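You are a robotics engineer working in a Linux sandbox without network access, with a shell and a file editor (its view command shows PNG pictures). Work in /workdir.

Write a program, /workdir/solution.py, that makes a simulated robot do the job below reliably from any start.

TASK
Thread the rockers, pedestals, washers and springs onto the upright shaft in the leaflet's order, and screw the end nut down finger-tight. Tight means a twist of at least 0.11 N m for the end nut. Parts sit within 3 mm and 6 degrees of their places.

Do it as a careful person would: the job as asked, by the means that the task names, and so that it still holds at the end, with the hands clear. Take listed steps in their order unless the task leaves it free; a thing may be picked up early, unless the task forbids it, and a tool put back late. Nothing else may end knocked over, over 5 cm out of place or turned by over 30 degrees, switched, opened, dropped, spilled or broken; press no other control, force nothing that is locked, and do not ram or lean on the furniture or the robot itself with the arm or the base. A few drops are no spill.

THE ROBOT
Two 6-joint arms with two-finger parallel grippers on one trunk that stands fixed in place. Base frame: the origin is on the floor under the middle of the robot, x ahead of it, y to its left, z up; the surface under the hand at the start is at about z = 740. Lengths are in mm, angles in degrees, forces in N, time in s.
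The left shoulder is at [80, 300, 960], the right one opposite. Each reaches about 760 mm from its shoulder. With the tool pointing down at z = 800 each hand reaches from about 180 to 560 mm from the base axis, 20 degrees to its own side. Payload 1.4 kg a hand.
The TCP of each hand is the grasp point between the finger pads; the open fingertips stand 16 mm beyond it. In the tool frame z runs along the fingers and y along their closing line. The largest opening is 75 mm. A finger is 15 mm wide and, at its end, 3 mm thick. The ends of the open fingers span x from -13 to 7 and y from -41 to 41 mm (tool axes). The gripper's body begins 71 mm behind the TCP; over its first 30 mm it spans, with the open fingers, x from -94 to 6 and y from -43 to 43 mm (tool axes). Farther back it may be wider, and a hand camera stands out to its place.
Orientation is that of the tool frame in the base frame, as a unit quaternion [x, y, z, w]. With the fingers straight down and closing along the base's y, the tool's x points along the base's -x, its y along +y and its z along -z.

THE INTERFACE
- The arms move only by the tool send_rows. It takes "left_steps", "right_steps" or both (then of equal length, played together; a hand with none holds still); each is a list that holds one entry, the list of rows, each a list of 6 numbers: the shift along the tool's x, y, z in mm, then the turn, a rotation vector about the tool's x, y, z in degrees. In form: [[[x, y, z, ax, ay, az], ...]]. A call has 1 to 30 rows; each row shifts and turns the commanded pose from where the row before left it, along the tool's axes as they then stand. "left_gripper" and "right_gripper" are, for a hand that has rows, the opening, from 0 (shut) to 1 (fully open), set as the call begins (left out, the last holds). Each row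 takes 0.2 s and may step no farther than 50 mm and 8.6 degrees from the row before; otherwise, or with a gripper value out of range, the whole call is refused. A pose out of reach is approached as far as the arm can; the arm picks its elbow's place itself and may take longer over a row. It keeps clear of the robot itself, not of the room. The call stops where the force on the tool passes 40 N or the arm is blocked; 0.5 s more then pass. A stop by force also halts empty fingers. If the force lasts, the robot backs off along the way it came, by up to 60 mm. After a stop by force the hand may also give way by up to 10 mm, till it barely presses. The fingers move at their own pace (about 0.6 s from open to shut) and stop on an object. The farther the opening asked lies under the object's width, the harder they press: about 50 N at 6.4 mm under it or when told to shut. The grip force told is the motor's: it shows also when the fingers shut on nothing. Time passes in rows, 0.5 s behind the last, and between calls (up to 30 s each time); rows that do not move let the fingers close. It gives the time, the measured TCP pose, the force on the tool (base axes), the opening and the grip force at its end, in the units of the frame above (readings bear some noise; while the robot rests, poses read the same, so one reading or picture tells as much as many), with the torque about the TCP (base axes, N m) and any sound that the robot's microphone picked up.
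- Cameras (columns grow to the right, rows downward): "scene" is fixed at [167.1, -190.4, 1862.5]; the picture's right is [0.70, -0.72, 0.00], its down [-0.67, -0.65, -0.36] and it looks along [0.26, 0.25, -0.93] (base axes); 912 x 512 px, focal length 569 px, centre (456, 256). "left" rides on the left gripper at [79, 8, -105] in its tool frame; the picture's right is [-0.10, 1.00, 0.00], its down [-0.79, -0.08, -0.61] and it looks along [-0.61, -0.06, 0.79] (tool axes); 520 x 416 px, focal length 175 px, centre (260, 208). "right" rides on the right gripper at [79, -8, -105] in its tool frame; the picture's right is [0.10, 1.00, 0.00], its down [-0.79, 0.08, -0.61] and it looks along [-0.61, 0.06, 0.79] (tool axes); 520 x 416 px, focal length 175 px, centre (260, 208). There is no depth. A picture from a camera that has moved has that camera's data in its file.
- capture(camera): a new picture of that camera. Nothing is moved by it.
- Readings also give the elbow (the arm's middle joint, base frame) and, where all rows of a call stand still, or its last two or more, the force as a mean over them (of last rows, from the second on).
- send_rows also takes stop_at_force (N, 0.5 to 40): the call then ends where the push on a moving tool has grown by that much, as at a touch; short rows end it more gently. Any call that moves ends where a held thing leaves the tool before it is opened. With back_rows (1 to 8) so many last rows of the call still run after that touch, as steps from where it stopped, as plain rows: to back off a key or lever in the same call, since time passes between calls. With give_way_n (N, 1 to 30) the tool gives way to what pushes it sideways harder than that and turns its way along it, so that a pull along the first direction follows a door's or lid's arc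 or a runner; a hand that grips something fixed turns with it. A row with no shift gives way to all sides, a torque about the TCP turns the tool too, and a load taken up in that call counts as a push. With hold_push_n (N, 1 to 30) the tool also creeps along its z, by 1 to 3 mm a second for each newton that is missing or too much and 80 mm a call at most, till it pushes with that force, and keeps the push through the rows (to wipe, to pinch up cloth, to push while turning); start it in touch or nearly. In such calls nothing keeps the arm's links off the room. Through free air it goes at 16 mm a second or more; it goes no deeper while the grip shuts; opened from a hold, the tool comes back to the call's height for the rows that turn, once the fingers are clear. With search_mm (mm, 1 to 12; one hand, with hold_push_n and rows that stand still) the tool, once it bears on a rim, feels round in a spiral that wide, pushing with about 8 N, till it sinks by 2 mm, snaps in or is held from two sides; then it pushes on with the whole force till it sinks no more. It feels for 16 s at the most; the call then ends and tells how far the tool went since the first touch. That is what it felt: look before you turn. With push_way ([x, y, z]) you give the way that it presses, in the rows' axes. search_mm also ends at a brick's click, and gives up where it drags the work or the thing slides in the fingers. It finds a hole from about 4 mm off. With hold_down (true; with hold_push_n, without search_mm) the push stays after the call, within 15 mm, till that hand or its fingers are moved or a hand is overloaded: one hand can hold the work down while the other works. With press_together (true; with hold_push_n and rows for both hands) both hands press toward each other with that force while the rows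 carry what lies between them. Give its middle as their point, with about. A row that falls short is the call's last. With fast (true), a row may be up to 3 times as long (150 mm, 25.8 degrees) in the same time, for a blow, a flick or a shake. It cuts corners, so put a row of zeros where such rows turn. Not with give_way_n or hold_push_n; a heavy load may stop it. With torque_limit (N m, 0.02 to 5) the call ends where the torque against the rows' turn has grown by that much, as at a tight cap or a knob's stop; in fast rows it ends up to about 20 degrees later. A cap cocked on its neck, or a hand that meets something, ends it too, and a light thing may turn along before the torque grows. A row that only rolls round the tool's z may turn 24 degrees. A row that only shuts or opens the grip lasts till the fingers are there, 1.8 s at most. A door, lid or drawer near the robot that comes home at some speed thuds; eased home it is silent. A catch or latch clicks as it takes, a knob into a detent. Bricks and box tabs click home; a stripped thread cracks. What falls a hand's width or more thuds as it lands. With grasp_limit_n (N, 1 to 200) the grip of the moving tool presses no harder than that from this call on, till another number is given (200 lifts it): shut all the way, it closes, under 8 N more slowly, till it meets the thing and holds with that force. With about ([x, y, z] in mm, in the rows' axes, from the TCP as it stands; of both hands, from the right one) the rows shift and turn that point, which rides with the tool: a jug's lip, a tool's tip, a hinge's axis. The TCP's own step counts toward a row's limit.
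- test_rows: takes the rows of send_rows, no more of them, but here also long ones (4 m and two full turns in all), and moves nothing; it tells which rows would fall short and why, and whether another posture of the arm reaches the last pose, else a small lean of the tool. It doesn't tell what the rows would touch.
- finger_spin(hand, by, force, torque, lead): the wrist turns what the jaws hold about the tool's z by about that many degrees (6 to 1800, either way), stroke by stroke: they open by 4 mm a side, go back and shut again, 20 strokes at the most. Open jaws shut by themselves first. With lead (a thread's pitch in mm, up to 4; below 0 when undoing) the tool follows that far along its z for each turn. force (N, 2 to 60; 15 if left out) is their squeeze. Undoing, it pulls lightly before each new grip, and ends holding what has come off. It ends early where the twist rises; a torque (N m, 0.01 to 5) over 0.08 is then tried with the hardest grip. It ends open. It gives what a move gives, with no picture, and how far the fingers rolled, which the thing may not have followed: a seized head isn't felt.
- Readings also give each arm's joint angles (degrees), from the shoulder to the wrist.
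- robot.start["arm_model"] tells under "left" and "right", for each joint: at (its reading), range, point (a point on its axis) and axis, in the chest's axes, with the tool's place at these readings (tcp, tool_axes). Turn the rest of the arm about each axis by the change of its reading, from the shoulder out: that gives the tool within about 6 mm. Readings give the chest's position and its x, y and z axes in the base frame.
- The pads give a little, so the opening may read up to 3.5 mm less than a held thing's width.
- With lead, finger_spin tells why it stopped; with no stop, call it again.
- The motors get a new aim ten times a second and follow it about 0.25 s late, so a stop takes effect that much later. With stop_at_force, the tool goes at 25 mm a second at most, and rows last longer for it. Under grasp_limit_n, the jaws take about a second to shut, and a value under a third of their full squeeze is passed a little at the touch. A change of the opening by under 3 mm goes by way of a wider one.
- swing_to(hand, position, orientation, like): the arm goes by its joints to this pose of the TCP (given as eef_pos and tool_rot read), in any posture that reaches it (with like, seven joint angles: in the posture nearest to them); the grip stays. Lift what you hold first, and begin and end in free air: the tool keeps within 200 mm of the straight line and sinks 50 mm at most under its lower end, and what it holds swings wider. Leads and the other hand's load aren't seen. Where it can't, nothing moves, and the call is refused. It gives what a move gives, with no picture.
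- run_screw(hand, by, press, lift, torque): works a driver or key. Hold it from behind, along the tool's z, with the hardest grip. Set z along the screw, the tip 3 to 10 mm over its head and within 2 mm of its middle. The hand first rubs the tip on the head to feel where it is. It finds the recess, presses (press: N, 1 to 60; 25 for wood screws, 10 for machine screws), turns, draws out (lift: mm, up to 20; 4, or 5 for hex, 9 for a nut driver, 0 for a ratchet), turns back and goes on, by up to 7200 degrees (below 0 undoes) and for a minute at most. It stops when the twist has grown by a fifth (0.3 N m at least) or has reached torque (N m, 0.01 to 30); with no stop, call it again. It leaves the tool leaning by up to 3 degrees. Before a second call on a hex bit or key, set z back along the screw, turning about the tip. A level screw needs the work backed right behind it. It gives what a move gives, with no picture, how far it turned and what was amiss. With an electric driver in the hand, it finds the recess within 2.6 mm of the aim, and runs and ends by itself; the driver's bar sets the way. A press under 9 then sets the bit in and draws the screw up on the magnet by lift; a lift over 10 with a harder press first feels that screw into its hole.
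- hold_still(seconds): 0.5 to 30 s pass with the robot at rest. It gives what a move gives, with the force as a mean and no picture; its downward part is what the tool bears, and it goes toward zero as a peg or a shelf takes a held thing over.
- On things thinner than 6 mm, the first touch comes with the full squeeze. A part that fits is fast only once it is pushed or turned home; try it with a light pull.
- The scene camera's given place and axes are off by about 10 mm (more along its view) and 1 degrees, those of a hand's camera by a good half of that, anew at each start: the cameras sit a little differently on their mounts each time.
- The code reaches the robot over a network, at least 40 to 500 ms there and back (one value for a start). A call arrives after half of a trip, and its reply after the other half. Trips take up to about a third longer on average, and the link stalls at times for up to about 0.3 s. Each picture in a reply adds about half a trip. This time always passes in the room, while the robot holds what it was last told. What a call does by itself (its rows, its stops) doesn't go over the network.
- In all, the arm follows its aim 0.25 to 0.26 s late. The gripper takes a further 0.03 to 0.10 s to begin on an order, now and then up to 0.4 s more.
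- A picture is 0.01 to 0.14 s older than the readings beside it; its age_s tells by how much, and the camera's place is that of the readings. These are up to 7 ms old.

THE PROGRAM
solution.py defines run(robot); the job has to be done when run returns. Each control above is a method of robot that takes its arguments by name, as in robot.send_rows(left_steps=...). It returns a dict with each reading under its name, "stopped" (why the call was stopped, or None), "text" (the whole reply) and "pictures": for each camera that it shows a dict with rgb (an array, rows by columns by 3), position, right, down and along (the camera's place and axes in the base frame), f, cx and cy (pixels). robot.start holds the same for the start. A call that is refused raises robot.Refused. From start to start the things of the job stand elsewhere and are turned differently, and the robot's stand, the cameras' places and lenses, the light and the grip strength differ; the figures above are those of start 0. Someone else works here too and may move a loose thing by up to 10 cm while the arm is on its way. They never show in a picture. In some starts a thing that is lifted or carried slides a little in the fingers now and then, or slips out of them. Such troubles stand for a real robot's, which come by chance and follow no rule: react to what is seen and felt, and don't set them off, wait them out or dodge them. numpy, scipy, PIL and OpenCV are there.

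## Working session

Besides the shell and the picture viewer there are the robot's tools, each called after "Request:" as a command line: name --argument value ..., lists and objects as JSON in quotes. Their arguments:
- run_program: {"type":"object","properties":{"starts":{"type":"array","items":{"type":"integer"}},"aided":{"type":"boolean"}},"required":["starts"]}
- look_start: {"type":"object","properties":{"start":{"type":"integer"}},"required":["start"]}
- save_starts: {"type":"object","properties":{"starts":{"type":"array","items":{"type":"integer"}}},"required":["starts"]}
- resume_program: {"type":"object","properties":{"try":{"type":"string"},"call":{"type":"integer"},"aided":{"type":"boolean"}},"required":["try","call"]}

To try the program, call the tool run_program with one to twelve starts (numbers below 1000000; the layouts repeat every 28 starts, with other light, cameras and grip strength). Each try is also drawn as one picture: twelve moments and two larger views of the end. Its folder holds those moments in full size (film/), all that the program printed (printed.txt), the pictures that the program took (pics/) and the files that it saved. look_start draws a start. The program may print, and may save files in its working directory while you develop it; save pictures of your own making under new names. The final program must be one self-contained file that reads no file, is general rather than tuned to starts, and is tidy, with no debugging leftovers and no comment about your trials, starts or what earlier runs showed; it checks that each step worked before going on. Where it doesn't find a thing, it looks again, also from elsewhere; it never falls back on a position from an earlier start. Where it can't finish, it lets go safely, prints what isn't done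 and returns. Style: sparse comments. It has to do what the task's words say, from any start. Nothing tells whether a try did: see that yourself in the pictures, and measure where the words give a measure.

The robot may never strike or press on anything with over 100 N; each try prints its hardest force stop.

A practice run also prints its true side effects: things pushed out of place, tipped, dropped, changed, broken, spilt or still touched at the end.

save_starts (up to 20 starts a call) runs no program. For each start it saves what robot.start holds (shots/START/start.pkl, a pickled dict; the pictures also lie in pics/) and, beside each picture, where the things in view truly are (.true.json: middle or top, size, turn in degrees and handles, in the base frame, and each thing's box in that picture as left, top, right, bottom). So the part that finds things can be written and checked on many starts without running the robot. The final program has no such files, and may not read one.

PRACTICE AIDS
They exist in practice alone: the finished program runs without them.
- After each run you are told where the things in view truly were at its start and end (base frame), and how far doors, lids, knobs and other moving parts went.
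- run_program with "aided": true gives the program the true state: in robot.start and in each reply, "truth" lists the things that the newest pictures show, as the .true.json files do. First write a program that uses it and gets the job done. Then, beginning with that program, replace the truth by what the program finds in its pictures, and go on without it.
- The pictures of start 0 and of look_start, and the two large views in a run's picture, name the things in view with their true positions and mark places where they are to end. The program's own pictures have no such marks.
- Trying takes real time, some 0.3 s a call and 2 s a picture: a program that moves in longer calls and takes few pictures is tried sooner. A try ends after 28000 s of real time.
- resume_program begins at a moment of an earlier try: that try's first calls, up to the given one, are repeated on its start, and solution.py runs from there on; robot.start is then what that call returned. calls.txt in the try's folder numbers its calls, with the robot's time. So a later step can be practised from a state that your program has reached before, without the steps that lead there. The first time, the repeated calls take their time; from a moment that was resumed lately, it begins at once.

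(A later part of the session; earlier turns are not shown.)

```bash
cd /workdir; cat src/a_geometry.py src/b_shapes.py src/c_view.py
```

```text
"""Stacks the rocker shaft and screws its end nut down. Lengths in mm, angles in degrees."""
from contextlib import suppress
from copy import copy
from dataclasses import dataclass, field, replace
from itertools import product

import cv2
import numpy as np
from scipy.sparse.csgraph import dijkstra
from scipy.spatial import ConvexHull
from scipy.spatial.transform import Rotation

TABLE = 740.0
UP = np.array([0.0, 0.0, 1.0])


class Trouble(Exception):
    """A step did not work; the caller may look again and retry."""


# ---------------------------------------------------------------- geometry

def norm(v):
    return np.linalg.norm(v, axis=-1)


def unit(v):
    return v / np.maximum(norm(v), 1e-9)[..., None]


def wrap(angle, period=360.0):
    return (angle + period / 2) % period - period / 2


def rotation(vector):
    return Rotation.from_rotvec(vector, degrees=True).as_matrix()


def turn_of(R):
    return Rotation.from_matrix(R).as_rotvec(degrees=True)


def about(axis, angle):
    """Rotation matrices about one axis, for any array of angles."""
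    a = np.radians(angle)[..., None, None]
    K = np.cross(np.eye(3), axis)
    return np.eye(3) + np.sin(a) * K + (1 - np.cos(a)) * (K @ K)


def angle_about(axis, a, b):
    return np.degrees(np.arctan2(np.cross(a, b) @ axis, (a * b).sum(-1) - (a @ axis) * (b @ axis)))


def apply(R, v):
    return (R @ np.asarray(v, float)[..., None])[..., 0]


def yawed(angle):
    return about(UP, angle)


def yaw_of(R):
    return np.degrees(np.arctan2(R[..., 1, 0], R[..., 0, 0]))


def forward(heading):
    return yawed(heading)[..., 0]


def tool(heading, tilt):
    """Fingers leaning forward from straight down by tilt, with their closing line level."""
    return yawed(heading) @ about([0, -1, 0], tilt) @ np.diag([-1.0, 1.0, -1.0])


def heading_of(R):
    return np.degrees(np.arctan2(-R[..., 0, 1], R[..., 1, 1]))


def tilt_of(R):
    return np.degrees(np.arctan2(-R[..., 2, 0], -R[..., 2, 2]))


def grid(*axes):
    return [a.ravel().astype(float) for a in np.meshgrid(*axes, indexing="ij")]


def circle(radius, n=32):
    return radius * forward(np.arange(n) * 360 / n)[:, :2]


def box(x0, x1, y0, y1):
    return np.array([[x0, y0], [x1, y0], [x1, y1], [x0, y1]], float)


def level(outline, z):
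    return np.c_[outline, np.full(len(outline), float(z))]


def prism(outline, z0, z1):
    return np.vstack([level(outline, z0), level(outline, z1)])


def rod(x, z, radius, y0, y1, n=12):
    return prism(circle(radius, n) + [x, z], y0, y1)[:, [0, 2, 1]]


class Chain:
    """Forward and inverse kinematics of one arm, for arrays of poses."""
    JOINTS = [0, 1, 3, 4, 5, 6]

    def __init__(self, model, chest):
        self.at, self.range, point, axis = (
            np.array(model[key], float)[self.JOINTS] for key in ("at", "range", "point", "axis"))
        self.point, self.axis = point + chest, unit(axis)
        self.tcp = np.array(model["tcp"]) + chest
        self.R = Rotation.from_matrix(np.array(model["tool_axes"]).T).as_matrix()
        self.wrist = self.point[5] + self.axis[5] * ((self.point[4] - self.point[5]) @ self.axis[5])

    def frames(self, q):
        """TCP, tool axes, and each joint's point and axis."""
        R, t = np.broadcast_to(np.eye(3), q.shape[:-1] + (3, 3)), np.zeros(3)
        points, axes = [], []
        for i in range(6):
            points.append(R @ self.point[i] + t)
            axes.append(R @ self.axis[i])
            R = R @ about(self.axis[i], q[..., i] - self.at[i])
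            t = points[-1] - R @ self.point[i]
        return R @ self.tcp + t, R @ self.R, np.stack(points, -2), np.stack(axes, -2)

    def pose(self, q):
        return self.frames(q)[:2]

    def solve(self, p, R):
        """Joint angles, elbow up; a pose out of reach gives a straight elbow."""
        P, A, n = self.point, self.axis, self.axis[1]
        R = R @ self.R.T
        wrist = p + R @ (self.wrist - self.tcp) - P[0]
        d1 = angle_about(A[0], self.wrist - P[0], wrist)
        back = about(A[0], -d1)
        R, wrist = back @ R, apply(back, wrist) + P[0]
        along = R @ A[5]
        d5 = (np.degrees(np.arcsin(np.clip(along @ n, -1, 1)) - np.arcsin(A[5] @ n))
              * np.sign(np.cross(A[4], A[5]) @ n))
        bent = about(A[4], d5)
        pitch = angle_about(n, bent @ A[5], along)
        pitched = about(n, pitch)
        d6 = angle_about(A[5], A[4], apply(np.swapaxes(pitched @ bent, -1, -2), R @ A[4]))
        goal = wrist - pitched @ (self.wrist - P[3]) - P[1]
        upper, fore = P[2] - P[1], P[3] - P[2]
        cosine = (norm(goal) ** 2 - upper @ upper - fore @ fore) / (2 * norm(upper) * norm(fore))
        d3 = np.degrees(np.arccos(np.clip(cosine, -1, 1))) - angle_about(n, upper, fore)
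        d2 = angle_about(n, upper + about(n, d3) @ fore, goal)
        return self.at + np.stack(np.broadcast_arrays(d1, d2, d3, wrap(pitch - d2 - d3), d5, d6), -1)

    def margin(self, q):
        """Degrees to the nearest joint limit or to a nearly straight elbow."""
        low = self.range[:, 0] + [0, 0, 22, 0, 4, 0]
        high = self.range[:, 1] - [0, 0, 10, 0, 4, 0]
        return np.minimum(q - low, high - q).min(-1)


# ---------------------------------------------------------------- shapes

ANY, STEEL, GREEN, WARM, COPPER, BRASS = range(1, 7)


class Shape:
    """Convex pieces, each of one material, with flat marks on them and creases to follow."""

    def __init__(self, pieces, marks=(), creases=(), period=360, faint=()):
        self.materials = [material for material, _ in pieces]
        self.pieces = [np.asarray(points, float) for _, points in pieces]
        self.marks, self.period, self.faint = marks, period, faint
        self.points = np.vstack(self.pieces)
        self.middle = (self.points.min(0) + self.points.max(0)) / 2
        self.radius = norm(self.points - self.middle).max()
        self.height = self.points[:, 2].max()
        planes = [np.unique(ConvexHull(p).equations.round(5), axis=0) for p in self.pieces]
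        self.planes = np.vstack(planes)
        self.first = np.cumsum([0] + [len(p) for p in planes[:-1]])
        self.starts = np.vstack([np.zeros((0, 3)), *creases])
        self.ends = np.vstack([np.zeros((0, 3))] + [np.roll(c, -1, 0) for c in creases])

    def hides(self, eye, points, grow=0.0):
        """Which points lie behind or inside the shape, all in its own frame."""
        rays = points - eye
        normal, offset = self.planes[:, :3], self.planes[:, 3] - grow
        slope = rays @ normal.T
        slope[np.abs(slope) < 1e-9] = 1e-9
        along = -(normal @ eye + offset) / slope
        enter = np.maximum.reduceat(np.where(slope < 0, along, -np.inf), self.first, 1)
        leave = np.minimum.reduceat(np.where(slope > 0, along, np.inf), self.first, 1)
        return ((enter < leave) & (enter < 1 - 0.4 / norm(rays)[:, None]) & (leave > 0)).any(1)

    def distance(self, points):
        return np.maximum.reduceat(points @ self.planes[:, :3].T + self.planes[:, 3], self.first, 1).min(1)

    def edges(self, view, R, t, gap=2.0):
        """Points on the visible outlines and creases, with their normals in the picture."""
        starts, ends = [self.starts], [self.ends]
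        for k, piece in enumerate(self.pieces):
            pixels, depth = view.project(piece @ R.T + t)
            if k not in self.faint and depth.min() > 15:
                hull = cv2.convexHull(pixels.astype(np.float32), returnPoints=False).ravel()
                starts.append(piece[hull])
                ends.append(piece[np.roll(hull, -1)])
        a, b = np.vstack(starts), np.vstack(ends)
        (ua, za), (ub, zb) = view.project(a @ R.T + t), view.project(b @ R.T + t)
        size = np.where(np.minimum(za, zb) > 15, np.minimum(norm(ub - ua), 600), 0)
        steps = np.arange(gap / 2, size.sum(), gap)
        i = np.minimum(np.searchsorted(np.cumsum(size), steps), len(size) - 1)
        points = b[i] - ((np.cumsum(size)[i] - steps) / size[i])[:, None] * (b - a)[i]
        normals = unit((ub - ua)[i])[:, ::-1] * [1, -1]
        seen = ~self.hides(R.T @ (view.eye - t), points, -0.15)
        return points[seen], normals[seen]

    def paint(self, view, R, t, corner, size):
        """The materials as the view would show them, in a window of the picture."""
        image = np.zeros((size[1], size[0]), np.uint8)
        eye = R.T @ (view.eye - t)
        layers = [(norm(p.mean(0) - eye), m, p) for m, p in zip(self.materials, self.pieces)]
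        layers.sort(key=lambda layer: (layer[1] == ANY, -layer[0]))
        layers += [(0, m, p) for m, p, side in self.marks if side * (eye[2] - p[0, 2]) > 0]
        for _, material, points in layers:
            pixels, depth = view.project(points @ R.T + t)
            if depth.min() > 5:
                pixels = np.clip(pixels - corner - 0.5, -2000, 2000)
                pixels += 0.4 * unit(pixels.mean(0) - pixels)
                hull = cv2.convexHull((pixels * 16).astype(np.int32))
                cv2.fillConvexPoly(image, hull, material, shift=4)
        return image


def faces(outline, height):
    return [level(outline, 0), level(outline, height)]


def bore(material, radius, height):
    return [(material, face, side) for face, side in zip(faces(circle(radius), height), (-1, 1))]


def make_rocker():
    pieces = [prism(circle(15), 0, 18),
              prism([[12, 8], [43, 3], [47, -1], [38, -4], [12, -8.5]], 3, 15),
              prism([[37.5, -4], [47, -1], [46.5, -7.5], [42, -9.3], [38.5, -8.3]], 3, 15),
              prism([[-12, 7.5], [-25, 6], [-25, -6], [-12, -7.5]], 3.5, 14.5),
              rod(-28, 9, 6, -6, 7), rod(-28, 9, 6.6, 7, 12, 6), rod(-28, 9, 3.6, -14.5, 19)]
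    return Shape([(STEEL, p) for p in pieces], bore(ANY, 12.5, 18) + bore(WARM, 9.5, 18),
                 faces(circle(15), 18) + faces(circle(11), 18))


def make_pedestal(nipple):
    arch = circle(16)[:17]
    pieces = [(STEEL, prism(np.vstack([arch, [[-16, -20], [16, -20]]]), 0, 22)),
              (STEEL, prism(box(-27, 27, -31, -20), 0, 22))]
    if nipple:
        pieces += [(BRASS, rod(0, 11, 7.8, 16, 25, 6)), (BRASS, rod(0, 11, 4.3, 25, 36))]
    foot = [[-16, -20], [-27, -20], [-27, -31], [27, -31], [27, -20], [16, -20]]
    return Shape(pieces, bore(ANY, 10.8, 22), faces(np.vstack([arch, foot]), 22) + faces(circle(10.8), 22))


def make_fixture():
    corner = [[47, 57], [-47, 57], [-47, -57], [47, -57]]
    plate = np.vstack([circle(8, 16)[np.arange(4 * k, 4 * k + 5) % 16] + corner[k] for k in range(4)])
    shaft = np.vstack([prism(circle(9.5), 36, 270), level(circle(7.5), 272)])
    pieces = [(STEEL, prism(plate, 0, 10)), (STEEL, prism(circle(23), 10, 22)), (STEEL, prism(circle(19), 22, 33)),
              (STEEL, prism(circle(15.5), 33, 36)), (ANY, shaft), (ANY, prism(circle(5.9), 272, 288))]
    return Shape(pieces, creases=[level(plate, 10)], period=180, faint=(2, 3))


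def make_rack():
    board = box(-22, 22, -126, 126)
    pegs = [prism(circle(12.25) + peg[:2], 6.5, 16) for peg in PEGS]
    return Shape([(WARM, p) for p in [prism(board, 0, 6.5)] + pegs], creases=[level(board, 6.5)],
                 period=180, faint=range(1, 6))


def make_hand(width):
    """The fingers and the body behind them, in the tool's frame."""
    finger = np.array([[5, 0, 14], [-5, 0, 14], [8, 0, 7], [-10, 0, 7], [5, 3, 14], [-5, 3, 14], [8, 5, 6],
                       [-59, 0, -65], [13, 0, -65], [13, 29, -65], [-59, 29, -65]]) + [0, width / 2, 0]
    body = prism(box(-94, 12, -50, 50), -130, -64)
    return Shape([(STEEL, finger), (STEEL, finger * [1, -1, 1]), (STEEL, body)], faint=(2,))


PEGS = np.array([[0, 52 * k, 16] for k in range(-2, 3)], float)
HEX = circle(11, 6)
SHAPES = {
    "rocker": make_rocker(),
    "pedestal": make_pedestal(False),
    "oil pedestal": make_pedestal(True),
    "spring": Shape([(GREEN, prism(circle(13), 0, 24))], bore(ANY, 9, 24), period=0),
    "washer": Shape([(COPPER, prism(circle(16), 0, 2))], bore(ANY, 10.5, 2), faces(circle(10), 2), period=0),
    "nut": Shape([(BRASS, prism(circle(13), 0, 2)), (BRASS, prism(HEX, 2, 15))], bore(ANY, 5.5, 15),
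                 [level(HEX, 15)] + faces(circle(5.6), 15), period=60),
    "fixture": make_fixture(),
    "rack": make_rack(),
}
COLLAR, SHOULDER, TIP = TABLE + 36, TABLE + 272, TABLE + 288


# ---------------------------------------------------------------- pictures

def ramp(value, low, high):
    return np.clip((value - low) / (high - low), 0, 1)


def blur(image, sigma):
    return cv2.GaussianBlur(image, (0, 0), sigma)


@dataclass(eq=False)
class Sighting:
    """A shape's pose in one view, with the picture's edges that bear it out."""
    view: "View"
    name: str
    R: np.ndarray
    t: np.ndarray
    points: np.ndarray = None
    normals: np.ndarray = None
    pixels: np.ndarray = None
    weights: np.ndarray = None
    support: float = 0.0

    @property
    def shape(self):
        return SHAPES[self.name]


class View:
    """One picture of a hand's camera; its arm sets the pose."""

    def __init__(self, picture, arm, joints):
        self.arm, self.joints, self.slack = arm, joints, np.zeros(6)
        self.eye = self.R = self.tool = self.motion = self.table = self.rates = None
        self.f, self.centre = picture["f"], np.array([picture["cx"], picture["cy"]])
        self.rgb = np.asarray(picture["rgb"], np.uint8)
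        self.size = np.array(self.rgb.shape[1::-1])
        self.blind = np.zeros(self.rgb.shape[:2], bool)
        red, green, blue = cv2.split(blur(self.rgb.astype(np.float32), 0.6))
        self.contrast = np.dstack([(red + green + blue) / 3, 2 * blur(red - blue, 0.6),
                                   3 * blur(green - (red + blue) / 2, 0.6)])

    def project(self, points):
        d = (points - self.eye) @ self.R
        return self.centre + self.f * d[..., :2] / np.maximum(d[..., 2:], 1e-3), d[..., 2]

    def on_plane(self, pixels, z):
        rays = np.concatenate([(pixels - self.centre) / self.f, np.ones_like(pixels[..., :1])], -1) @ self.R.T
        return self.eye + rays * ((z - self.eye[2]) / np.minimum(rays[..., 2], -1e-3))[..., None]

    def sample(self, image, pixels):
        at = np.clip(pixels - 0.5, -5, 2000).astype(np.float32)
        return cv2.remap(image, at[..., 0], at[..., 1], cv2.INTER_LINEAR, borderMode=cv2.BORDER_REPLICATE)

    def shows(self, points):
        pixels, depth = self.project(points)
        inside = ((pixels > 3) & (pixels < self.size - 3)).all(-1) & (depth > 20)
        index = np.where(inside[..., None], pixels, 0).astype(int)
        return inside & ~self.blind[index[..., 1], index[..., 0]]

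    def mask(self, shape, R, t, margin):
        cover = shape.paint(self, R, t, np.zeros(2), self.size)
        return cv2.dilate(cover, np.ones((2 * margin + 1,) * 2, np.uint8)) > 0

    def read_colours(self):
        """Rates each pixel for each material, by its colour against the table's."""
        red, green, blue = cv2.split(np.log(blur(self.rgb.astype(np.float32), 0.7) + 8))
        tint = np.dstack([red - blue, green - (red + blue) / 2])
        spots = self.on_plane(np.dstack(np.meshgrid(*map(np.arange, self.size))) + 0.5, TABLE)
        near = (np.abs(spots[..., :2] - [500, 0]) < [260, 520]).all(-1) & ~self.blind
        candidates = tint[near if near.sum() > 500 else ~self.blind]
        warmer = candidates[candidates[:, 0] > np.percentile(candidates[:, 0], 85) - 0.17]
        tint -= np.median(warmer, 0)
        plain = ((np.abs(tint) < [0.13, 0.05]).all(-1) & ~self.blind).astype(np.float32)
        small = cv2.resize(np.dstack([tint[..., 0] * plain, plain]), None, fx=0.25, fy=0.25,
                           interpolation=cv2.INTER_AREA)
        drift = cv2.resize(blur(small, 5), tuple(self.size))
        a, b = tint[..., 0] - drift[..., 0] / (drift[..., 1] + 0.05), tint[..., 1]
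        yellow = ramp(b / np.maximum(a, 0.05), 0.25, 0.32)
        rates = {STEEL: ramp(-a, 0.07, 0.17) * ramp(b, 0.15, 0.08),
                 GREEN: ramp(b - 0.5 * np.maximum(a, 0), 0.03, 0.13),
                 WARM: ramp(a, 0.06, 0.16),
                 COPPER: ramp(a, 0.25, 0.4) * (1 - yellow),
                 BRASS: ramp(a, 0.1, 0.25) * yellow}
        self.table = (1 - np.max(list(rates.values()), 0)) * ~self.blind
        self.rates = {material: (2 * rate - 1) * ~self.blind for material, rate in rates.items()}

    def window(self, shape, R, t, pad):
        pixels, depth = self.project(shape.points @ R.T + t)
        low = np.clip(pixels.min(0) - pad, 0, self.size).astype(int)
        high = np.clip(pixels.max(0) + pad + 1, 0, self.size).astype(int)
        if depth.min() < 10 or (high - low).min() <= 2 * pad:
            return None
        return low, high - low, np.s_[low[1]:high[1], low[0]:high[0]]

    def judge(self, shape, R, t):
        """Agreement of colours: as a sum, as a mean, the table's share around, and the share in sight."""
        window = self.window(shape, R, t, 5)
        if window is None:
            return 0.0, -1.0, 0.0, 0.0
        corner, size, cut = window
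        image, seen = shape.paint(self, R, t, corner, size), ~self.blind[cut]
        total = sum(self.rates[m][cut][image == m].sum() for m in self.rates)
        near, far = (cv2.dilate(image, np.ones((n, n), np.uint8)) > 0 for n in (5, 9))
        around = self.table[cut][far & ~near].sum() / max((far & ~near & seen).sum(), 1)
        body = np.vstack([p for m, p in zip(shape.materials, shape.pieces) if m != ANY])
        return total, total / max(((image > ANY) & seen).sum(), 1), around, self.shows(body @ R.T + t).mean()

    def slide(self, shape, R, t, reach):
        """Best agreement of colours as the shape slides over the picture, and the shift in pixels."""
        window = self.window(shape, R, t, 1)
        if window is None:
            return -np.inf, np.zeros(2)
        corner, size, _ = window
        image = shape.paint(self, R, t, corner, size)
        low, high = np.maximum(corner - reach, 0), np.minimum(corner + size + reach, self.size)
        score = sum(cv2.matchTemplate(self.rates[m][low[1]:high[1], low[0]:high[0]],
                                      (image == m).astype(np.float32), cv2.TM_CCORR)
                    for m in self.rates if m in shape.materials or any(m == mark[0] for mark in shape.marks))
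        _, best, _, at = cv2.minMaxLoc(score)
        return best, low + at - corner

    def brightness(self, points):
        return np.log(np.median(self.sample(self.contrast, self.project(points)[0][None])[0, :, 0]) + 8)

    def gradient(self, points, normals):
        """How far a point's image moves along its normal as the point moves."""
        pixels, depth = self.project(points)
        return (np.c_[self.f * normals, -((pixels - self.centre) * normals).sum(1)] / depth[:, None]) @ self.R.T

    def slopes(self, pixels, normals, reach):
        """Steps of half a pixel along each normal, and the relative contrast at them."""
        span = np.ceil(reach + 2)
        steps = np.arange(-span, span + 0.01, 0.5)
        profile = self.sample(self.contrast, pixels[:, None] + steps[:, None] * normals[:, None])
        return steps[2:-2], norm(profile[:, 3:-1] - profile[:, 1:-3]) / (profile[..., :1].mean(1) + 14)

    def match(self, pixels, normals, reach):
        """Distance to the likeliest edge along each normal, and how distinct that edge is."""
        steps, slope = self.slopes(pixels, normals, reach)
        before, peak, after = slope[:, :-2], slope[:, 1:-1], slope[:, 2:]
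        at = steps[1:-1] + np.clip(0.25 * (after - before) / np.maximum(2 * peak - before - after, 1e-6), -0.3, 0.3)
        distinct = np.where((peak >= before) & (peak > after), peak ** 2 / (peak ** 2 + 0.06 ** 2), 0)
        best = np.arange(len(pixels)), (distinct * np.sqrt(peak) * np.exp(-1.5 * (at / reach) ** 2)).argmax(1)
        return at[best], distinct[best]

    def vote(self, pixels, normals, J):
        """The move, within twice the leeway, that lays the most points on edges."""
        _, sizes, ways = np.linalg.svd(J / np.sqrt(len(J)), full_matrices=False)
        counts = np.minimum(np.ceil(3.5 * sizes[:3]), [12, 12, 5]).astype(int)
        moves = np.column_stack(grid(*(np.linspace(-2, 2, 2 * n + 1) for n in counts))) @ ways[:3]
        offsets = np.clip(moves @ J.T, -20, 20)
        steps, slope = self.slopes(pixels, normals, np.abs(offsets).max())
        peak = slope / np.maximum(cv2.dilate(slope, np.ones((1, 5), np.uint8)), 1e-6)
        strength = peak ** 3 * slope ** 2 / (slope ** 2 + 0.08 ** 2)
        votes = strength[np.arange(len(J)), np.round(2 * (offsets - steps[0])).astype(int)].mean(1)
        return moves[(votes - 0.01 * norm(moves) ** 2).argmax()]

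    def track(self, name, R, t, spread, screens=(), axes=np.eye(3), reaches=(2.5, 2.0, 1.5)):
        """Moves a shape onto the picture's edges. spread: leeway in mm and degrees along the given axes."""
        shape, seen = SHAPES[name], Sighting(self, name, R, t)
        basis = np.kron(np.eye(2), axes) * spread
        move = np.zeros(6)
        for reach in (None, *reaches):
            points, normals = shape.edges(self, seen.R, seen.t, 2.0 if reach else 3.0)
            placed = points @ seen.R.T + seen.t
            free = self.shows(placed)
            for screen, Rs, ts in screens:
                free &= ~screen.hides(Rs.T @ (self.eye - ts), (placed - ts) @ Rs, 1.0)
            if free.sum() < 8:
                return Sighting(self, name, R, t)
            points, normals, placed = points[free], normals[free], placed[free]
            pixels = self.project(placed)[0]
            J = self.gradient(placed, normals)
            J = np.c_[J, np.radians(np.cross(placed - seen.t, J))] @ basis
            if reach is None:
                move += self.vote(pixels, normals, J)
            else:
                offset, distinct = self.match(pixels, normals, reach)
                # Rounded edges look a little smaller than they are.
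                offset += 0.17 * np.sign(((pixels - self.project(seen.t + seen.R @ shape.middle)[0]) * normals).sum(1))
                step, trust = np.zeros(6), 4 * min(1, 30 / len(points))
                for _ in range(4):
                    weights = trust * distinct / (1 + ((offset - J @ step) / (0.35 * reach)) ** 2)
                    step = np.linalg.solve((J.T * weights) @ J + np.eye(6), (J.T * weights) @ offset - move)
                move += step
                seen.points, seen.normals, seen.weights = points, normals, weights
                seen.pixels = pixels + offset[:, None] * normals
                seen.support = (distinct * (np.abs(offset - J @ step) < 1)).mean()
            seen.R, seen.t = rotation((basis @ move)[3:]) @ R, t + (basis @ move)[:3]
        return seen

    def seeds(self, materials, scale):
        """Places on the table where a patch of these materials of about this size stands out."""
        cell = max(3, scale / 4)
        x, y = np.meshgrid(np.arange(180, 860, cell), np.arange(-680, 680, cell))
        spots = np.dstack([x, y, np.full(x.shape, TABLE + 10)])
        sharp = self.shows(spots) & (norm(spots - self.eye) < min(2.6 * (self.eye[2] - TABLE), 300 + 22 * scale))
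        rate = np.max([self.rates[m] for m in materials], 0)
        patch = np.maximum(self.sample(rate, self.project(spots)[0]), 0) * sharp
        peak = blur(patch, scale / cell) - blur(patch, 2.2 * scale / cell)
        found = (peak == cv2.dilate(peak, np.ones((7, 7), np.uint8))) & (peak > 0.13)
        table = blur(self.sample(self.table, self.project(spots)[0]) * sharp, 3 * scale / cell)
        return spots[found & (table > 0.15)]

    def place(self, name, rest, spot, reach):
        """The best match of a shape, resting one way, near a spot on the table."""
        shape = SHAPES[name]
        period = shape.period if rest[2, 2] ** 2 > 0.9 else 360
        z = TABLE - (shape.points @ rest[2]).min()
        shift = int(reach * self.f / self.project(spot)[1]) + 2

        def attempt(yaw):
            R = yawed(yaw) @ rest
            t = np.r_[(spot - R @ shape.middle)[:2], z]
            score, moved = self.slide(shape, R, t, shift)
            return score, yaw, R, self.on_plane(self.project(t + 8 * UP)[0] + moved, z + 8) - 8 * UP

        step = min(20, 1000 / shape.radius)
        best = max((attempt(yaw) for yaw in np.arange(0, max(period, 1), step)), key=lambda a: a[0])
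        for part in (2, 4) if period else ():
            best = max([best] + [attempt(best[1] + way * step / part) for way in (-1, 1)], key=lambda a: a[0])
        return best[0], best[2], best[3]

    def detect(self, wanted):
        """Everything in the picture that matches one of the wanted (shape, way of resting) pairs."""
        found, taken, seeds = [], np.zeros_like(self.blind), {}
        for name, rest in wanted:
            if SEEDS[name] not in seeds:
                seeds[SEEDS[name]] = self.seeds(*SEEDS[name])
            for spot in seeds[SEEDS[name]]:
                score, R, t = self.place(name, rest, spot, 0.55 * min(SHAPES[name].radius, 130))
                if score > 8:
                    _, mean, around, share = self.judge(SHAPES[name], R, t)
                    if mean > 0.35 and around > 0.55 and share > 0.65:
                        found.append((score, name, R, t))
        sightings = []
        for _, name, R, t in sorted(found, key=lambda f: -f[0]):
            cover = self.mask(SHAPES[name], R, t, 0)
            if taken[cover].mean() < 0.35:
                leeway = 3 + SHAPES[name].radius / 20
                seen = self.track(name, R, t, [leeway, leeway, 1, 1, 1, 8])
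                if seen.support > 0.3:
                    taken |= cover
                    sightings.append(seen)
        return sightings


SEEDS = {"fixture": ((STEEL,), 36), "rack": ((WARM,), 22), "rocker": ((STEEL, COPPER), 12),
         "pedestal": ((STEEL, COPPER), 12), "oil pedestal": ((STEEL, COPPER), 12),
         "spring": ((GREEN,), 9), "washer": ((COPPER,), 11), "nut": ((BRASS,), 8)}
```

```bash
cd /workdir; cat src/e_bench.py src/f_survey.py
```

```text
# ---------------------------------------------------------------- the bench

CELLS = np.dstack(np.meshgrid(np.arange(150.0, 960, 10), np.arange(-750.0, 760, 10), [TABLE], indexing="ij"))


@dataclass(eq=False)
class Thing:
    name: str
    R: np.ndarray
    t: np.ndarray
    sightings: list = field(default_factory=list)
    kind: str = ""

    @property
    def shape(self):
        return SHAPES[self.name]

    @property
    def middle(self):
        return self.t + self.R @ self.shape.middle


def at_cells(image, points):
    index = np.round((points[..., :2] - CELLS[0, 0, :2]) / 10).astype(int)
    index = np.clip(index, 0, np.array(image.shape) - 1)
    return image[index[..., 0], index[..., 1]]


def distance_from(cells):
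    return 10 * cv2.distanceTransform((~cells).astype(np.uint8), cv2.DIST_L2, 5) - 5


class Bench:
    """What is known to stand on the table, and how the arms get around it."""

    def __init__(self, robot):
        self.arms = [Arm(robot, "left"), Arm(robot, "right")]
        self.things, self.gone, self.stack, self.fixture = [], [], [], None
        self.bare = np.zeros(CELLS.shape[:2], bool)
        self.to_wall = self.to_edge = np.full(CELLS.shape[:2], 1e3)

    @property
    def top(self):
        return COLLAR + sum(part.shape.height for part in self.stack)

    def on_axis(self, z):
        return np.r_[self.fixture.t[:2], z]

    def forget(self, thing):
        self.things.remove(thing)
        self.gone.append(thing)

    def map_table(self, views):
        """Whatever lies beyond the table that has been seen counts as a wall."""
        for view in views:
            sharp = view.shows(CELLS) & (norm(CELLS - view.eye) < 3.2 * (view.eye[2] - TABLE))
            self.bare |= sharp & (view.sample(view.table, view.project(CELLS)[0]) > 0.7)
        table = self.bare.copy()
        for thing in self.things:
            table |= thing.shape.distance((CELLS.reshape(-1, 3) + UP - thing.t) @ thing.R).reshape(table.shape) < 25
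        table = cv2.morphologyEx(table.astype(np.uint8), cv2.MORPH_OPEN, np.ones((3, 3), np.uint8))
        table = cv2.morphologyEx(table, cv2.MORPH_CLOSE, np.ones((9, 9), np.uint8))
        _, patches = cv2.connectedComponents(table, connectivity=4)
        table = patches == at_cells(patches, self.fixture.t)
        self.to_edge = distance_from(~table)
        self.to_wall = distance_from(~table & (CELLS[..., 0] > 600))

    def clearance(self, arm, q, width, skip=(), load=None, landing=False):
        """The least gap between the arm and its surroundings, for each row of joint angles."""
        centres, radii = arm.spheres(q, width)
        if load is not None:
            p, R = arm.place(q)
            points = load.shape.points[::len(load.shape.points) // 24] @ load.R.T + load.t
            centres = np.concatenate([p[:, None] + points @ np.swapaxes(R, 1, 2), centres], 1)
            radii = np.r_[np.full(len(points), 2.0), radii]
        x, y, z = np.moveaxis(centres, -1, 0)
        low = landing & (radii < 7)
        gaps = np.min([z - TABLE + 60 * low, np.maximum(x - 170, z - 930), arm.side * y + 290, 630 - np.abs(y),
                       np.maximum(at_cells(self.to_wall, centres), z - 1070)], 0)
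        for thing in self.things + self.stack:
            if thing not in skip:
                near = norm(centres - thing.middle) < thing.shape.radius + 40 + radii
                near &= z - radii < (thing.shape.points @ thing.R[2]).max() + thing.t[2] + 40
                gaps[near] = np.minimum(gaps[near], thing.shape.distance((centres[near] - thing.t) @ thing.R))
        return np.minimum((gaps - radii).min(1), 40)

    def route(self, arm, goal, width, load=None, gap=16.0):
        """Joint angles to pass on a clear way to the goal."""
        start = arm.joints
        ends = self.clearance(arm, np.array([start, goal]), width, load=load)
        near = []
        for p, R in map(arm.place, (start, goal)):
            back, rise = grid([0, 70, 140], [-60, 0, 60, 130])
            near.append(arm.solve(p - back[:, None] * forward(heading_of(R)) + rise[:, None] * UP, R))
        x, y, z, heading = grid([330, 430], [0, 170, 320], [860, 1000], [-60, -10])
        far = arm.solve(np.c_[x, arm.side * y, z], tool(arm.side * heading, 35))
        nodes = np.vstack([start, goal, *near, far])
        free = (arm.margin(nodes) > 0) & (self.clearance(arm, nodes, width, load=load) > gap)
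        nodes = nodes[np.r_[True, True, free[2:]]]
        places = arm.place(nodes)[0]
        length = norm(places[:, None] - places) + 2 * norm(nodes[:, None] - nodes) + 30
        checked = set()
        while True:
            cost, before = dijkstra(length, indices=1, return_predecessors=True)
            if not np.isfinite(cost[0]):
                raise Trouble(f"no clear way for the {arm.name} arm")
            way = [0]
            while way[-1] != 1:
                way.append(before[way[-1]])
            legs = [leg for leg in zip(way, way[1:]) if leg not in checked]
            if not legs:
                return nodes[way]
            for a, b in legs:
                q = np.linspace(nodes[a], nodes[b], int(length[a, b] / 20) + 2)
                eased = (ends + 0.15 * norm(arm.place(q)[0][:, None] - places[:2])).min(1) - 1.5
                checked.add((a, b))
                if (self.clearance(arm, q, width, load=load) < np.minimum(gap, eased)).any():
                    length[a, b] = length[b, a] = np.inf
                    break

    def travel(self, arm, p, R, opening=None, load=None, gap=16.0):
        """Takes one arm to a pose, with the other one out of its way."""
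        for other in self.arms:
            if other is not arm:
                self.park(other)
        way = self.route(arm, arm.solve(p, R), max(arm.width, opening or 0), load, gap)
        arm.sweep(way, 36.0 if load is None else 28.0, opening=opening)

    def park(self, arm):
        p, R = parking(arm)
        if norm(arm.pose[0] - p) > 50:
            arm.sweep(self.route(arm, arm.solve(p, R), FULL_OPENING), opening=FULL_OPENING)

    def look_at(self, spot, arms=None, height=210.0, gap=25.0):
        """A picture from a clear place that shows this spot of the table."""
        heading, tilt = grid(np.arange(-105, 106, 15), [0, 12, 24, 36])
        R = tool(heading, tilt)
        eye = np.r_[spot[:2], TABLE + height] - height * np.tan(np.radians(tilt + 16))[:, None] * forward(heading)
        choices = []
        for arm in arms or self.arms:
            p = eye - R @ arm.eye
            q = arm.solve(p, R)
            score = 0.5 * np.minimum(arm.margin(q), 25) - tilt - 0.04 * norm(p - arm.pose[0])
            usable = (arm.margin(q) > 4) & (self.clearance(arm, q, FULL_OPENING) > gap)
            choices += [(score[i], arm, p[i], R[i]) for i in np.flatnonzero(usable)]
        if not choices:
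            return None
        _, arm, p, R = max(choices, key=lambda choice: choice[0])
        self.travel(arm, p, R, FULL_OPENING, gap=gap)
        return arm.look()

    def screens(self, view, thing, load=None):
        """The things that may hide a part of this one."""
        ray, (p, R) = unit(thing.middle - view.eye), view.tool
        held = [] if load is None else [(load.shape, R @ load.R, p + R @ load.t)]
        return held + [(other.shape, other.R, other.t) for other in self.things + self.stack if other is not thing
                       and norm(np.cross(other.middle - view.eye, ray)) < other.shape.radius + thing.shape.radius
                       and (other.middle - thing.middle) @ ray < other.shape.radius + thing.shape.radius]


def parking(arm):
    return np.array([330.0, arm.side * 400, 930]), tool(arm.side * 20, 10)


# ---------------------------------------------------------------- survey

ORDER = ["inlet rocker", "plain pedestal", "exhaust rocker", "washer", "spring", "washer",
         "inlet rocker", "oil pedestal", "exhaust rocker", "washer", "spring", "washer",
         "inlet rocker", "plain pedestal", "exhaust rocker", "washer", "nut"]
ARM_SPREAD = np.r_[np.repeat([0.7, 3.0, 4.0, 4.5, 0.5], 3), 0.6]
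VIEW_SPREAD = np.array([0.6, 0.6, 0.5, 0.17, 0.17, 0.15])
SURVEY_RING = [(330, 290, 930, -80, 12), (430, 310, 950, -45, 42), (450, 330, 930, -5, 25), (340, 370, 920, 45, 10)]
UPRIGHT = np.eye(3)


def family(name):
    return name.split()[-1]


def adjust(arms, views, things, scales):
    """Fits the arms' errors, the things' places and some slack in each view to all sightings."""
    blocks = ([(arm, arm.error, ARM_SPREAD) for arm in arms] + [(view, view.slack, VIEW_SPREAD) for view in views]
              + [(thing, np.zeros(3), np.full(3, 50.0)) for thing in things])
    ends = np.cumsum([len(value) for _, value, _ in blocks])
    index = {id(owner): np.arange(end - len(value), end) for (owner, value, _), end in zip(blocks, ends)}
    prior = np.diag(1 / np.concatenate([spread for _, _, spread in blocks]))
    for arm in arms:
        # The errors turn the hand far more than they shift its tip.
        p, _, points, axes = arm.chain.frames(arm.chain.at)
        at = index[id(arm)]
        prior[np.ix_(at[6:9], at[:6])] = np.radians(np.cross(axes, p - points)).T / ARM_SPREAD[6]
    for scale in scales:
        H = prior.T @ prior
        g = -H @ np.concatenate([value for _, value, _ in blocks])
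        for thing in things:
            period = thing.shape.period
            for seen in thing.sightings:
                view, twist = seen.view, yaw_of(seen.R @ thing.R.T)
                R = yawed(twist - (wrap(twist, period) if period else 0)) @ thing.R
                placed = seen.points @ R.T + thing.t
                miss = ((seen.pixels - view.project(placed)[0]) * seen.normals).sum(1)
                G = view.gradient(placed, seen.normals)
                by_view = -np.c_[G, np.radians(np.cross(placed - view.eye, G))]
                by_yaw = np.radians(np.cross(placed - thing.t, G))[:, 2] * bool(period)
                J = np.c_[by_view @ view.motion, by_view, G[:, :2], by_yaw]
                weights = seen.weights / (1 + np.average(miss ** 2, weights=seen.weights + 1e-9) / scale ** 2) ** 2
                at = np.concatenate([index[id(owner)] for owner in (view.arm, view, thing)])
                H[np.ix_(at, at)] += (J.T * weights) @ J
                g[at] += (J.T * weights) @ miss
        step = np.linalg.solve(H, g)
        for owner, value, _ in blocks[:len(arms) + len(views)]:
            value += step[index[id(owner)]]
        for view in views:
            view.arm.locate(view)
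        for thing in things:
            dx, dy, turn = step[index[id(thing)]]
            thing.R, thing.t = yawed(turn) @ thing.R, thing.t + [dx, dy, 0]


def cluster(found, gate):
    """Groups the sightings of several views into things."""
    things = []
    for seen, pixel in sorted(found, key=lambda pair: norm(pair[0].t - pair[0].view.eye)):
        t, period = seen.view.on_plane(pixel, TABLE), seen.shape.period
        reach = gate * (2 if seen.name in ("fixture", "rack") else 1)
        same = [thing for thing in things if family(thing.name) == family(seen.name) and norm(thing.t - t) < reach
                and all(other.view is not seen.view for other in thing.sightings)
                and (not period or abs(wrap(yaw_of(seen.R @ thing.R.T), period)) < 20)]
        if same:
            min(same, key=lambda thing: norm(thing.t - t)).sightings.append(seen)
        else:
            things.append(Thing(seen.name, yawed(yaw_of(seen.R)), t, [seen]))
    return things


def evidence(thing, views, edges=True):
    """Agreement of colours, the table's share around and the edges' support; near views count most."""
    rows = [(1e-9, -1, 0, 0)]
    for view in views:
        _, mean, around, share = view.judge(thing.shape, thing.R, thing.t)
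        if share > 0.6 and norm(thing.middle - view.eye) < 600:
            support = view.track(thing.name, thing.R, thing.t, [2, 2, 1, 0.5, 0.5, 3], reaches=(1.5,)).support if edges else 0
            rows.append((share / norm(thing.middle - view.eye) ** 2, mean, around, support))
    rows = np.array(rows)
    return np.average(rows[:, 1:], 0, rows[:, 0])


def overlap(a, b):
    return a.shape.distance((b.middle[None] * [1, 1, 0] + (b.t[2] + 4) * UP - a.t) @ a.R)[0] < 8


def shade(rocker, views):
    """A rocker's brightness against the table around it."""
    top = np.array([[x, y, 15] for x in (20, 25, 30, 35) for y in (-2, 0, 1.5)]) @ rocker.R.T + rocker.t
    around = level(circle(60) + rocker.t[:2], TABLE)
    shades = []
    for view in views:
        bare = view.shows(around) & (view.sample(view.table, view.project(around)[0][None])[0] > 0.7)
        if view.shows(top).all() and bare.sum() > 5 and norm(rocker.t - view.eye) < 2.2 * (view.eye[2] - TABLE):
            shades.append(view.brightness(top) - view.brightness(around[bare]))
    return np.median(shades) if shades else 0.0


def nipple(pedestal, views):
    """Above zero where the oil nipple shows."""
    return sum(view.judge(SHAPES["oil pedestal"], pedestal.R, pedestal.t)[0]
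               - view.judge(SHAPES["pedestal"], pedestal.R, pedestal.t)[0] for view in views)


class Survey:
    """Finds the fixture and the parts, and from them the errors of the arms and cameras."""

    def __init__(self, bench):
        self.bench, self.views, self.found = bench, [], []
        self.registered, self.divide = 0, 0.0

    def add(self, view):
        if view is not None:
            view.read_colours()
            self.views.append(view)
            for seen in view.detect([(name, UPRIGHT) for name in SHAPES]):
                self.found.append((seen, view.project(seen.t)[0]))

    def register(self):
        bench, self.registered = self.bench, len(self.views)
        for gate in (45, 25, 14):
            things = cluster([pair for pair in self.found if pair[0].name != "rack"], gate)
            adjust(bench.arms, self.views, things, gate / np.array([2, 4, 8, 14]))
        racks = [Thing("rack", rack.R, rack.t + shift * rack.R[:, 1]) for shift in range(-64, 65, 8)
                 for rack in cluster([pair for pair in self.found if pair[0].name == "rack"], 25)]
        things += sorted(racks, key=lambda rack: evidence(rack, self.views, False)[0])[-1:]
        bench.things = []
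        self.refine(things, 6)
        rated = [(thing, *evidence(thing, self.views)) for thing in things]
        for thing, mean, around, support in sorted(rated, key=lambda r: -r[3] - 0.2 * r[1] - (r[0].name == "fixture")):
            if mean > 0.1 and around > 0.5 and support > 0.47 and not any(
                    overlap(other, thing) or other.name == thing.name == "fixture" for other in bench.things):
                bench.things.append(thing)
        bench.fixture = next((thing for thing in bench.things if thing.name == "fixture"), None)
        if bench.fixture is None:
            return
        for rack in [thing for thing in bench.things if thing.name == "rack"]:
            washers = [Thing("washer", UPRIGHT, rack.t + rack.R @ peg) for peg in PEGS]
            bench.things += [washer for washer in washers if evidence(washer, self.views, False)[0] > -0.6]
        self.sort_out()
        self.refine(bench.things, 3)
        bench.things = [thing for thing in bench.things if thing.sightings or thing.name in ("washer", "rack", "fixture")]
        bench.map_table(self.views)

    def refine(self, things, leeway):
        """Follows each thing's edges in every view that shows it, and fits everything to them."""
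        for thing in things:
            views = [view for view in self.views if thing.name == "fixture" or (
                view.shows(thing.middle) and norm(thing.middle - view.eye) < 500)]
            tracked = [view.track(thing.name, thing.R, thing.t, [leeway, leeway, 2, 0.7, 0.7, leeway],
                                  self.bench.screens(view, thing)) for view in views]
            thing.sightings = [seen for seen in tracked if seen.support > 0.5 and len(seen.points) > 20]
        adjust(self.bench.arms, self.views, things, (6, 3, 1.5, 1, 1))

    def learn(self, view, load=None):
        """Adds a view of the known things to the fit."""
        bench, kept = self.bench, copy(view)
        kept.slack = np.zeros(6)
        for thing in bench.things:
            if thing is bench.fixture or (view.shows(thing.middle) and norm(thing.middle - view.eye) < 450):
                seen = kept.track(thing.name, thing.R, thing.t, [3, 3, 1.5, 0.6, 0.6, 2], bench.screens(view, thing, load))
                if seen.support > 0.6 and len(seen.points) > 20:
                    thing.sightings.append(seen)
        kept.rgb = kept.contrast = kept.blind = None
        self.views.append(kept)
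        adjust(bench.arms, self.views, bench.things + bench.gone, (4, 2, 1))
        for part in bench.stack:
            part.t = bench.on_axis(part.t[2])
        view.arm.locate(view)

    def classify(self, thing, views):
        """Tells a light rocker from a dark one and the oil pedestal from a plain one."""
        thing.kind = thing.name
        if thing.name == "rocker":
            thing.kind = "inlet rocker" if shade(thing, views) > self.divide else "exhaust rocker"
        elif family(thing.name) == "pedestal":
            thing.name, thing.kind = ("oil pedestal",) * 2 if nipple(thing, views) > 0 else ("pedestal", "plain pedestal")

    def sort_out(self):
        shades = [shade(thing, self.views) for thing in self.bench.things if thing.name == "rocker"]
        self.divide = np.median(shades) if len(shades) == 6 else 0.0
        for thing in self.bench.things:
            self.classify(thing, self.views)

    def seek(self, lost):
        """Looks for a part around its last place, and then all over the table."""
        bench = self.bench
        ring = [lost.t[:2] + 120 * forward(angle)[:2] for angle in range(0, 360, 90)]
        for spot in [lost.t[:2]] + ring + sorted(SEARCH, key=lambda spot: norm(spot - lost.t[:2])):
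            view = bench.look_at(np.array(spot))
            if view is not None:
                self.learn(view)
                view.read_colours()
                for seen in sorted(self.candidates(view, lost.name), key=lambda seen: norm(seen.t - lost.t)):
                    found = self.confirm(seen)
                    if found is not None:
                        bench.things.append(found)
                        if found.kind == lost.kind:
                            return

    def candidates(self, view, name):
        """Sightings of this shape that no known thing accounts for."""
        bench = self.bench
        sightings = view.detect([(other, UPRIGHT) for other in SHAPES])
        for rack in [thing for thing in bench.things if thing.name == "rack" and name == "washer"]:
            sightings += [view.track(name, UPRIGHT, rack.t + rack.R @ peg, [1.5, 1.5, 1, 0.5, 0.5, 0]) for peg in PEGS]
        return [seen for seen in sightings if family(seen.name) == family(name) and seen.support > 0.5
                and not any(overlap(other, Thing(name, seen.R, seen.t)) for other in bench.things if other.name != "rack")]

    def confirm(self, seen):
        """The thing behind a sighting, if a second picture shows it too."""
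        t = np.r_[seen.t[:2], TABLE if seen.t[2] < TABLE + 8 else TABLE + PEGS[0, 2]]
        view = self.bench.look_at(t, height=170.0) or seen.view
        view.read_colours()
        seen = view.track(seen.name, yawed(yaw_of(seen.R)), t, [4, 4, 1, 0.5, 0.5, 5])
        if seen.support < 0.55:
            return None
        found = Thing(seen.name, yawed(yaw_of(seen.R)), np.r_[seen.t[:2], t[2]])
        self.classify(found, [view])
        return found

    def missing(self):
        kinds = [thing.kind for thing in self.bench.things]
        return [kind for kind in dict.fromkeys(ORDER) if kinds.count(kind) < ORDER.count(kind)]

    def doubtful(self):
        return [thing for thing in self.bench.things if thing.name != "washer" and
                sum((250 / norm(thing.middle - seen.view.eye)) ** 2 for seen in thing.sightings) < 1]

    def run(self):
        bench = self.bench
        for arm in bench.arms:
            self.add(arm.look(arm.robot.start["pictures"][arm.name]))
        for arm in bench.arms:
            for x, y, z, heading, tilt in SURVEY_RING:
                arm.sweep([arm.joints, arm.solve(np.array([x, arm.side * y, z]), tool(arm.side * heading, tilt))])
                self.add(arm.look())
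        self.register()
        if bench.fixture is None:
            raise Trouble("the fixture is nowhere to be seen")
        shaft = bench.fixture.t * [1, 1, 0]
        for arm in bench.arms:
            for x, y in ((-170, 40), (130, 150)):
                self.add(bench.look_at(shaft + [x, arm.side * y, 0], [arm], gap=30.0))
        self.register()
        for thing in self.doubtful():
            self.add(bench.look_at(thing.t))
        for spot in [None] + SEARCH:
            if spot and self.missing():
                self.add(bench.look_at(np.array(spot)))
            if len(self.views) > self.registered:
                self.register()
        self.calibrate()

    def calibrate(self):
        """Pictures from postures like those of the job."""
        bench = self.bench
        for arm in bench.arms:
            poses = [(np.array([430, arm.side * 290, 850]), heading) for heading in (75, -80)]
            poses += [(bench.on_axis(z) - back * forward(arm.side * heading), heading)
                      for heading, back, z in ((-65, 110, 860), (-65, 45, 1050), (-10, 45, 1050))]
            for p, heading in poses:
                R = tool(arm.side * heading, 50)
                q = arm.solve(p, R)[None]
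                if arm.margin(q) > 2 and bench.clearance(arm, q, FULL_OPENING) > 14:
                    bench.travel(arm, p, R, FULL_OPENING, gap=25.0)
                    self.learn(arm.look())


SEARCH = [(700, -200), (700, 100), (520, -430), (520, 430), (340, -220), (340, 220), (680, -400), (680, 350),
          (520, -200), (520, 200), (330, 0), (330, -450), (330, 450)]
```

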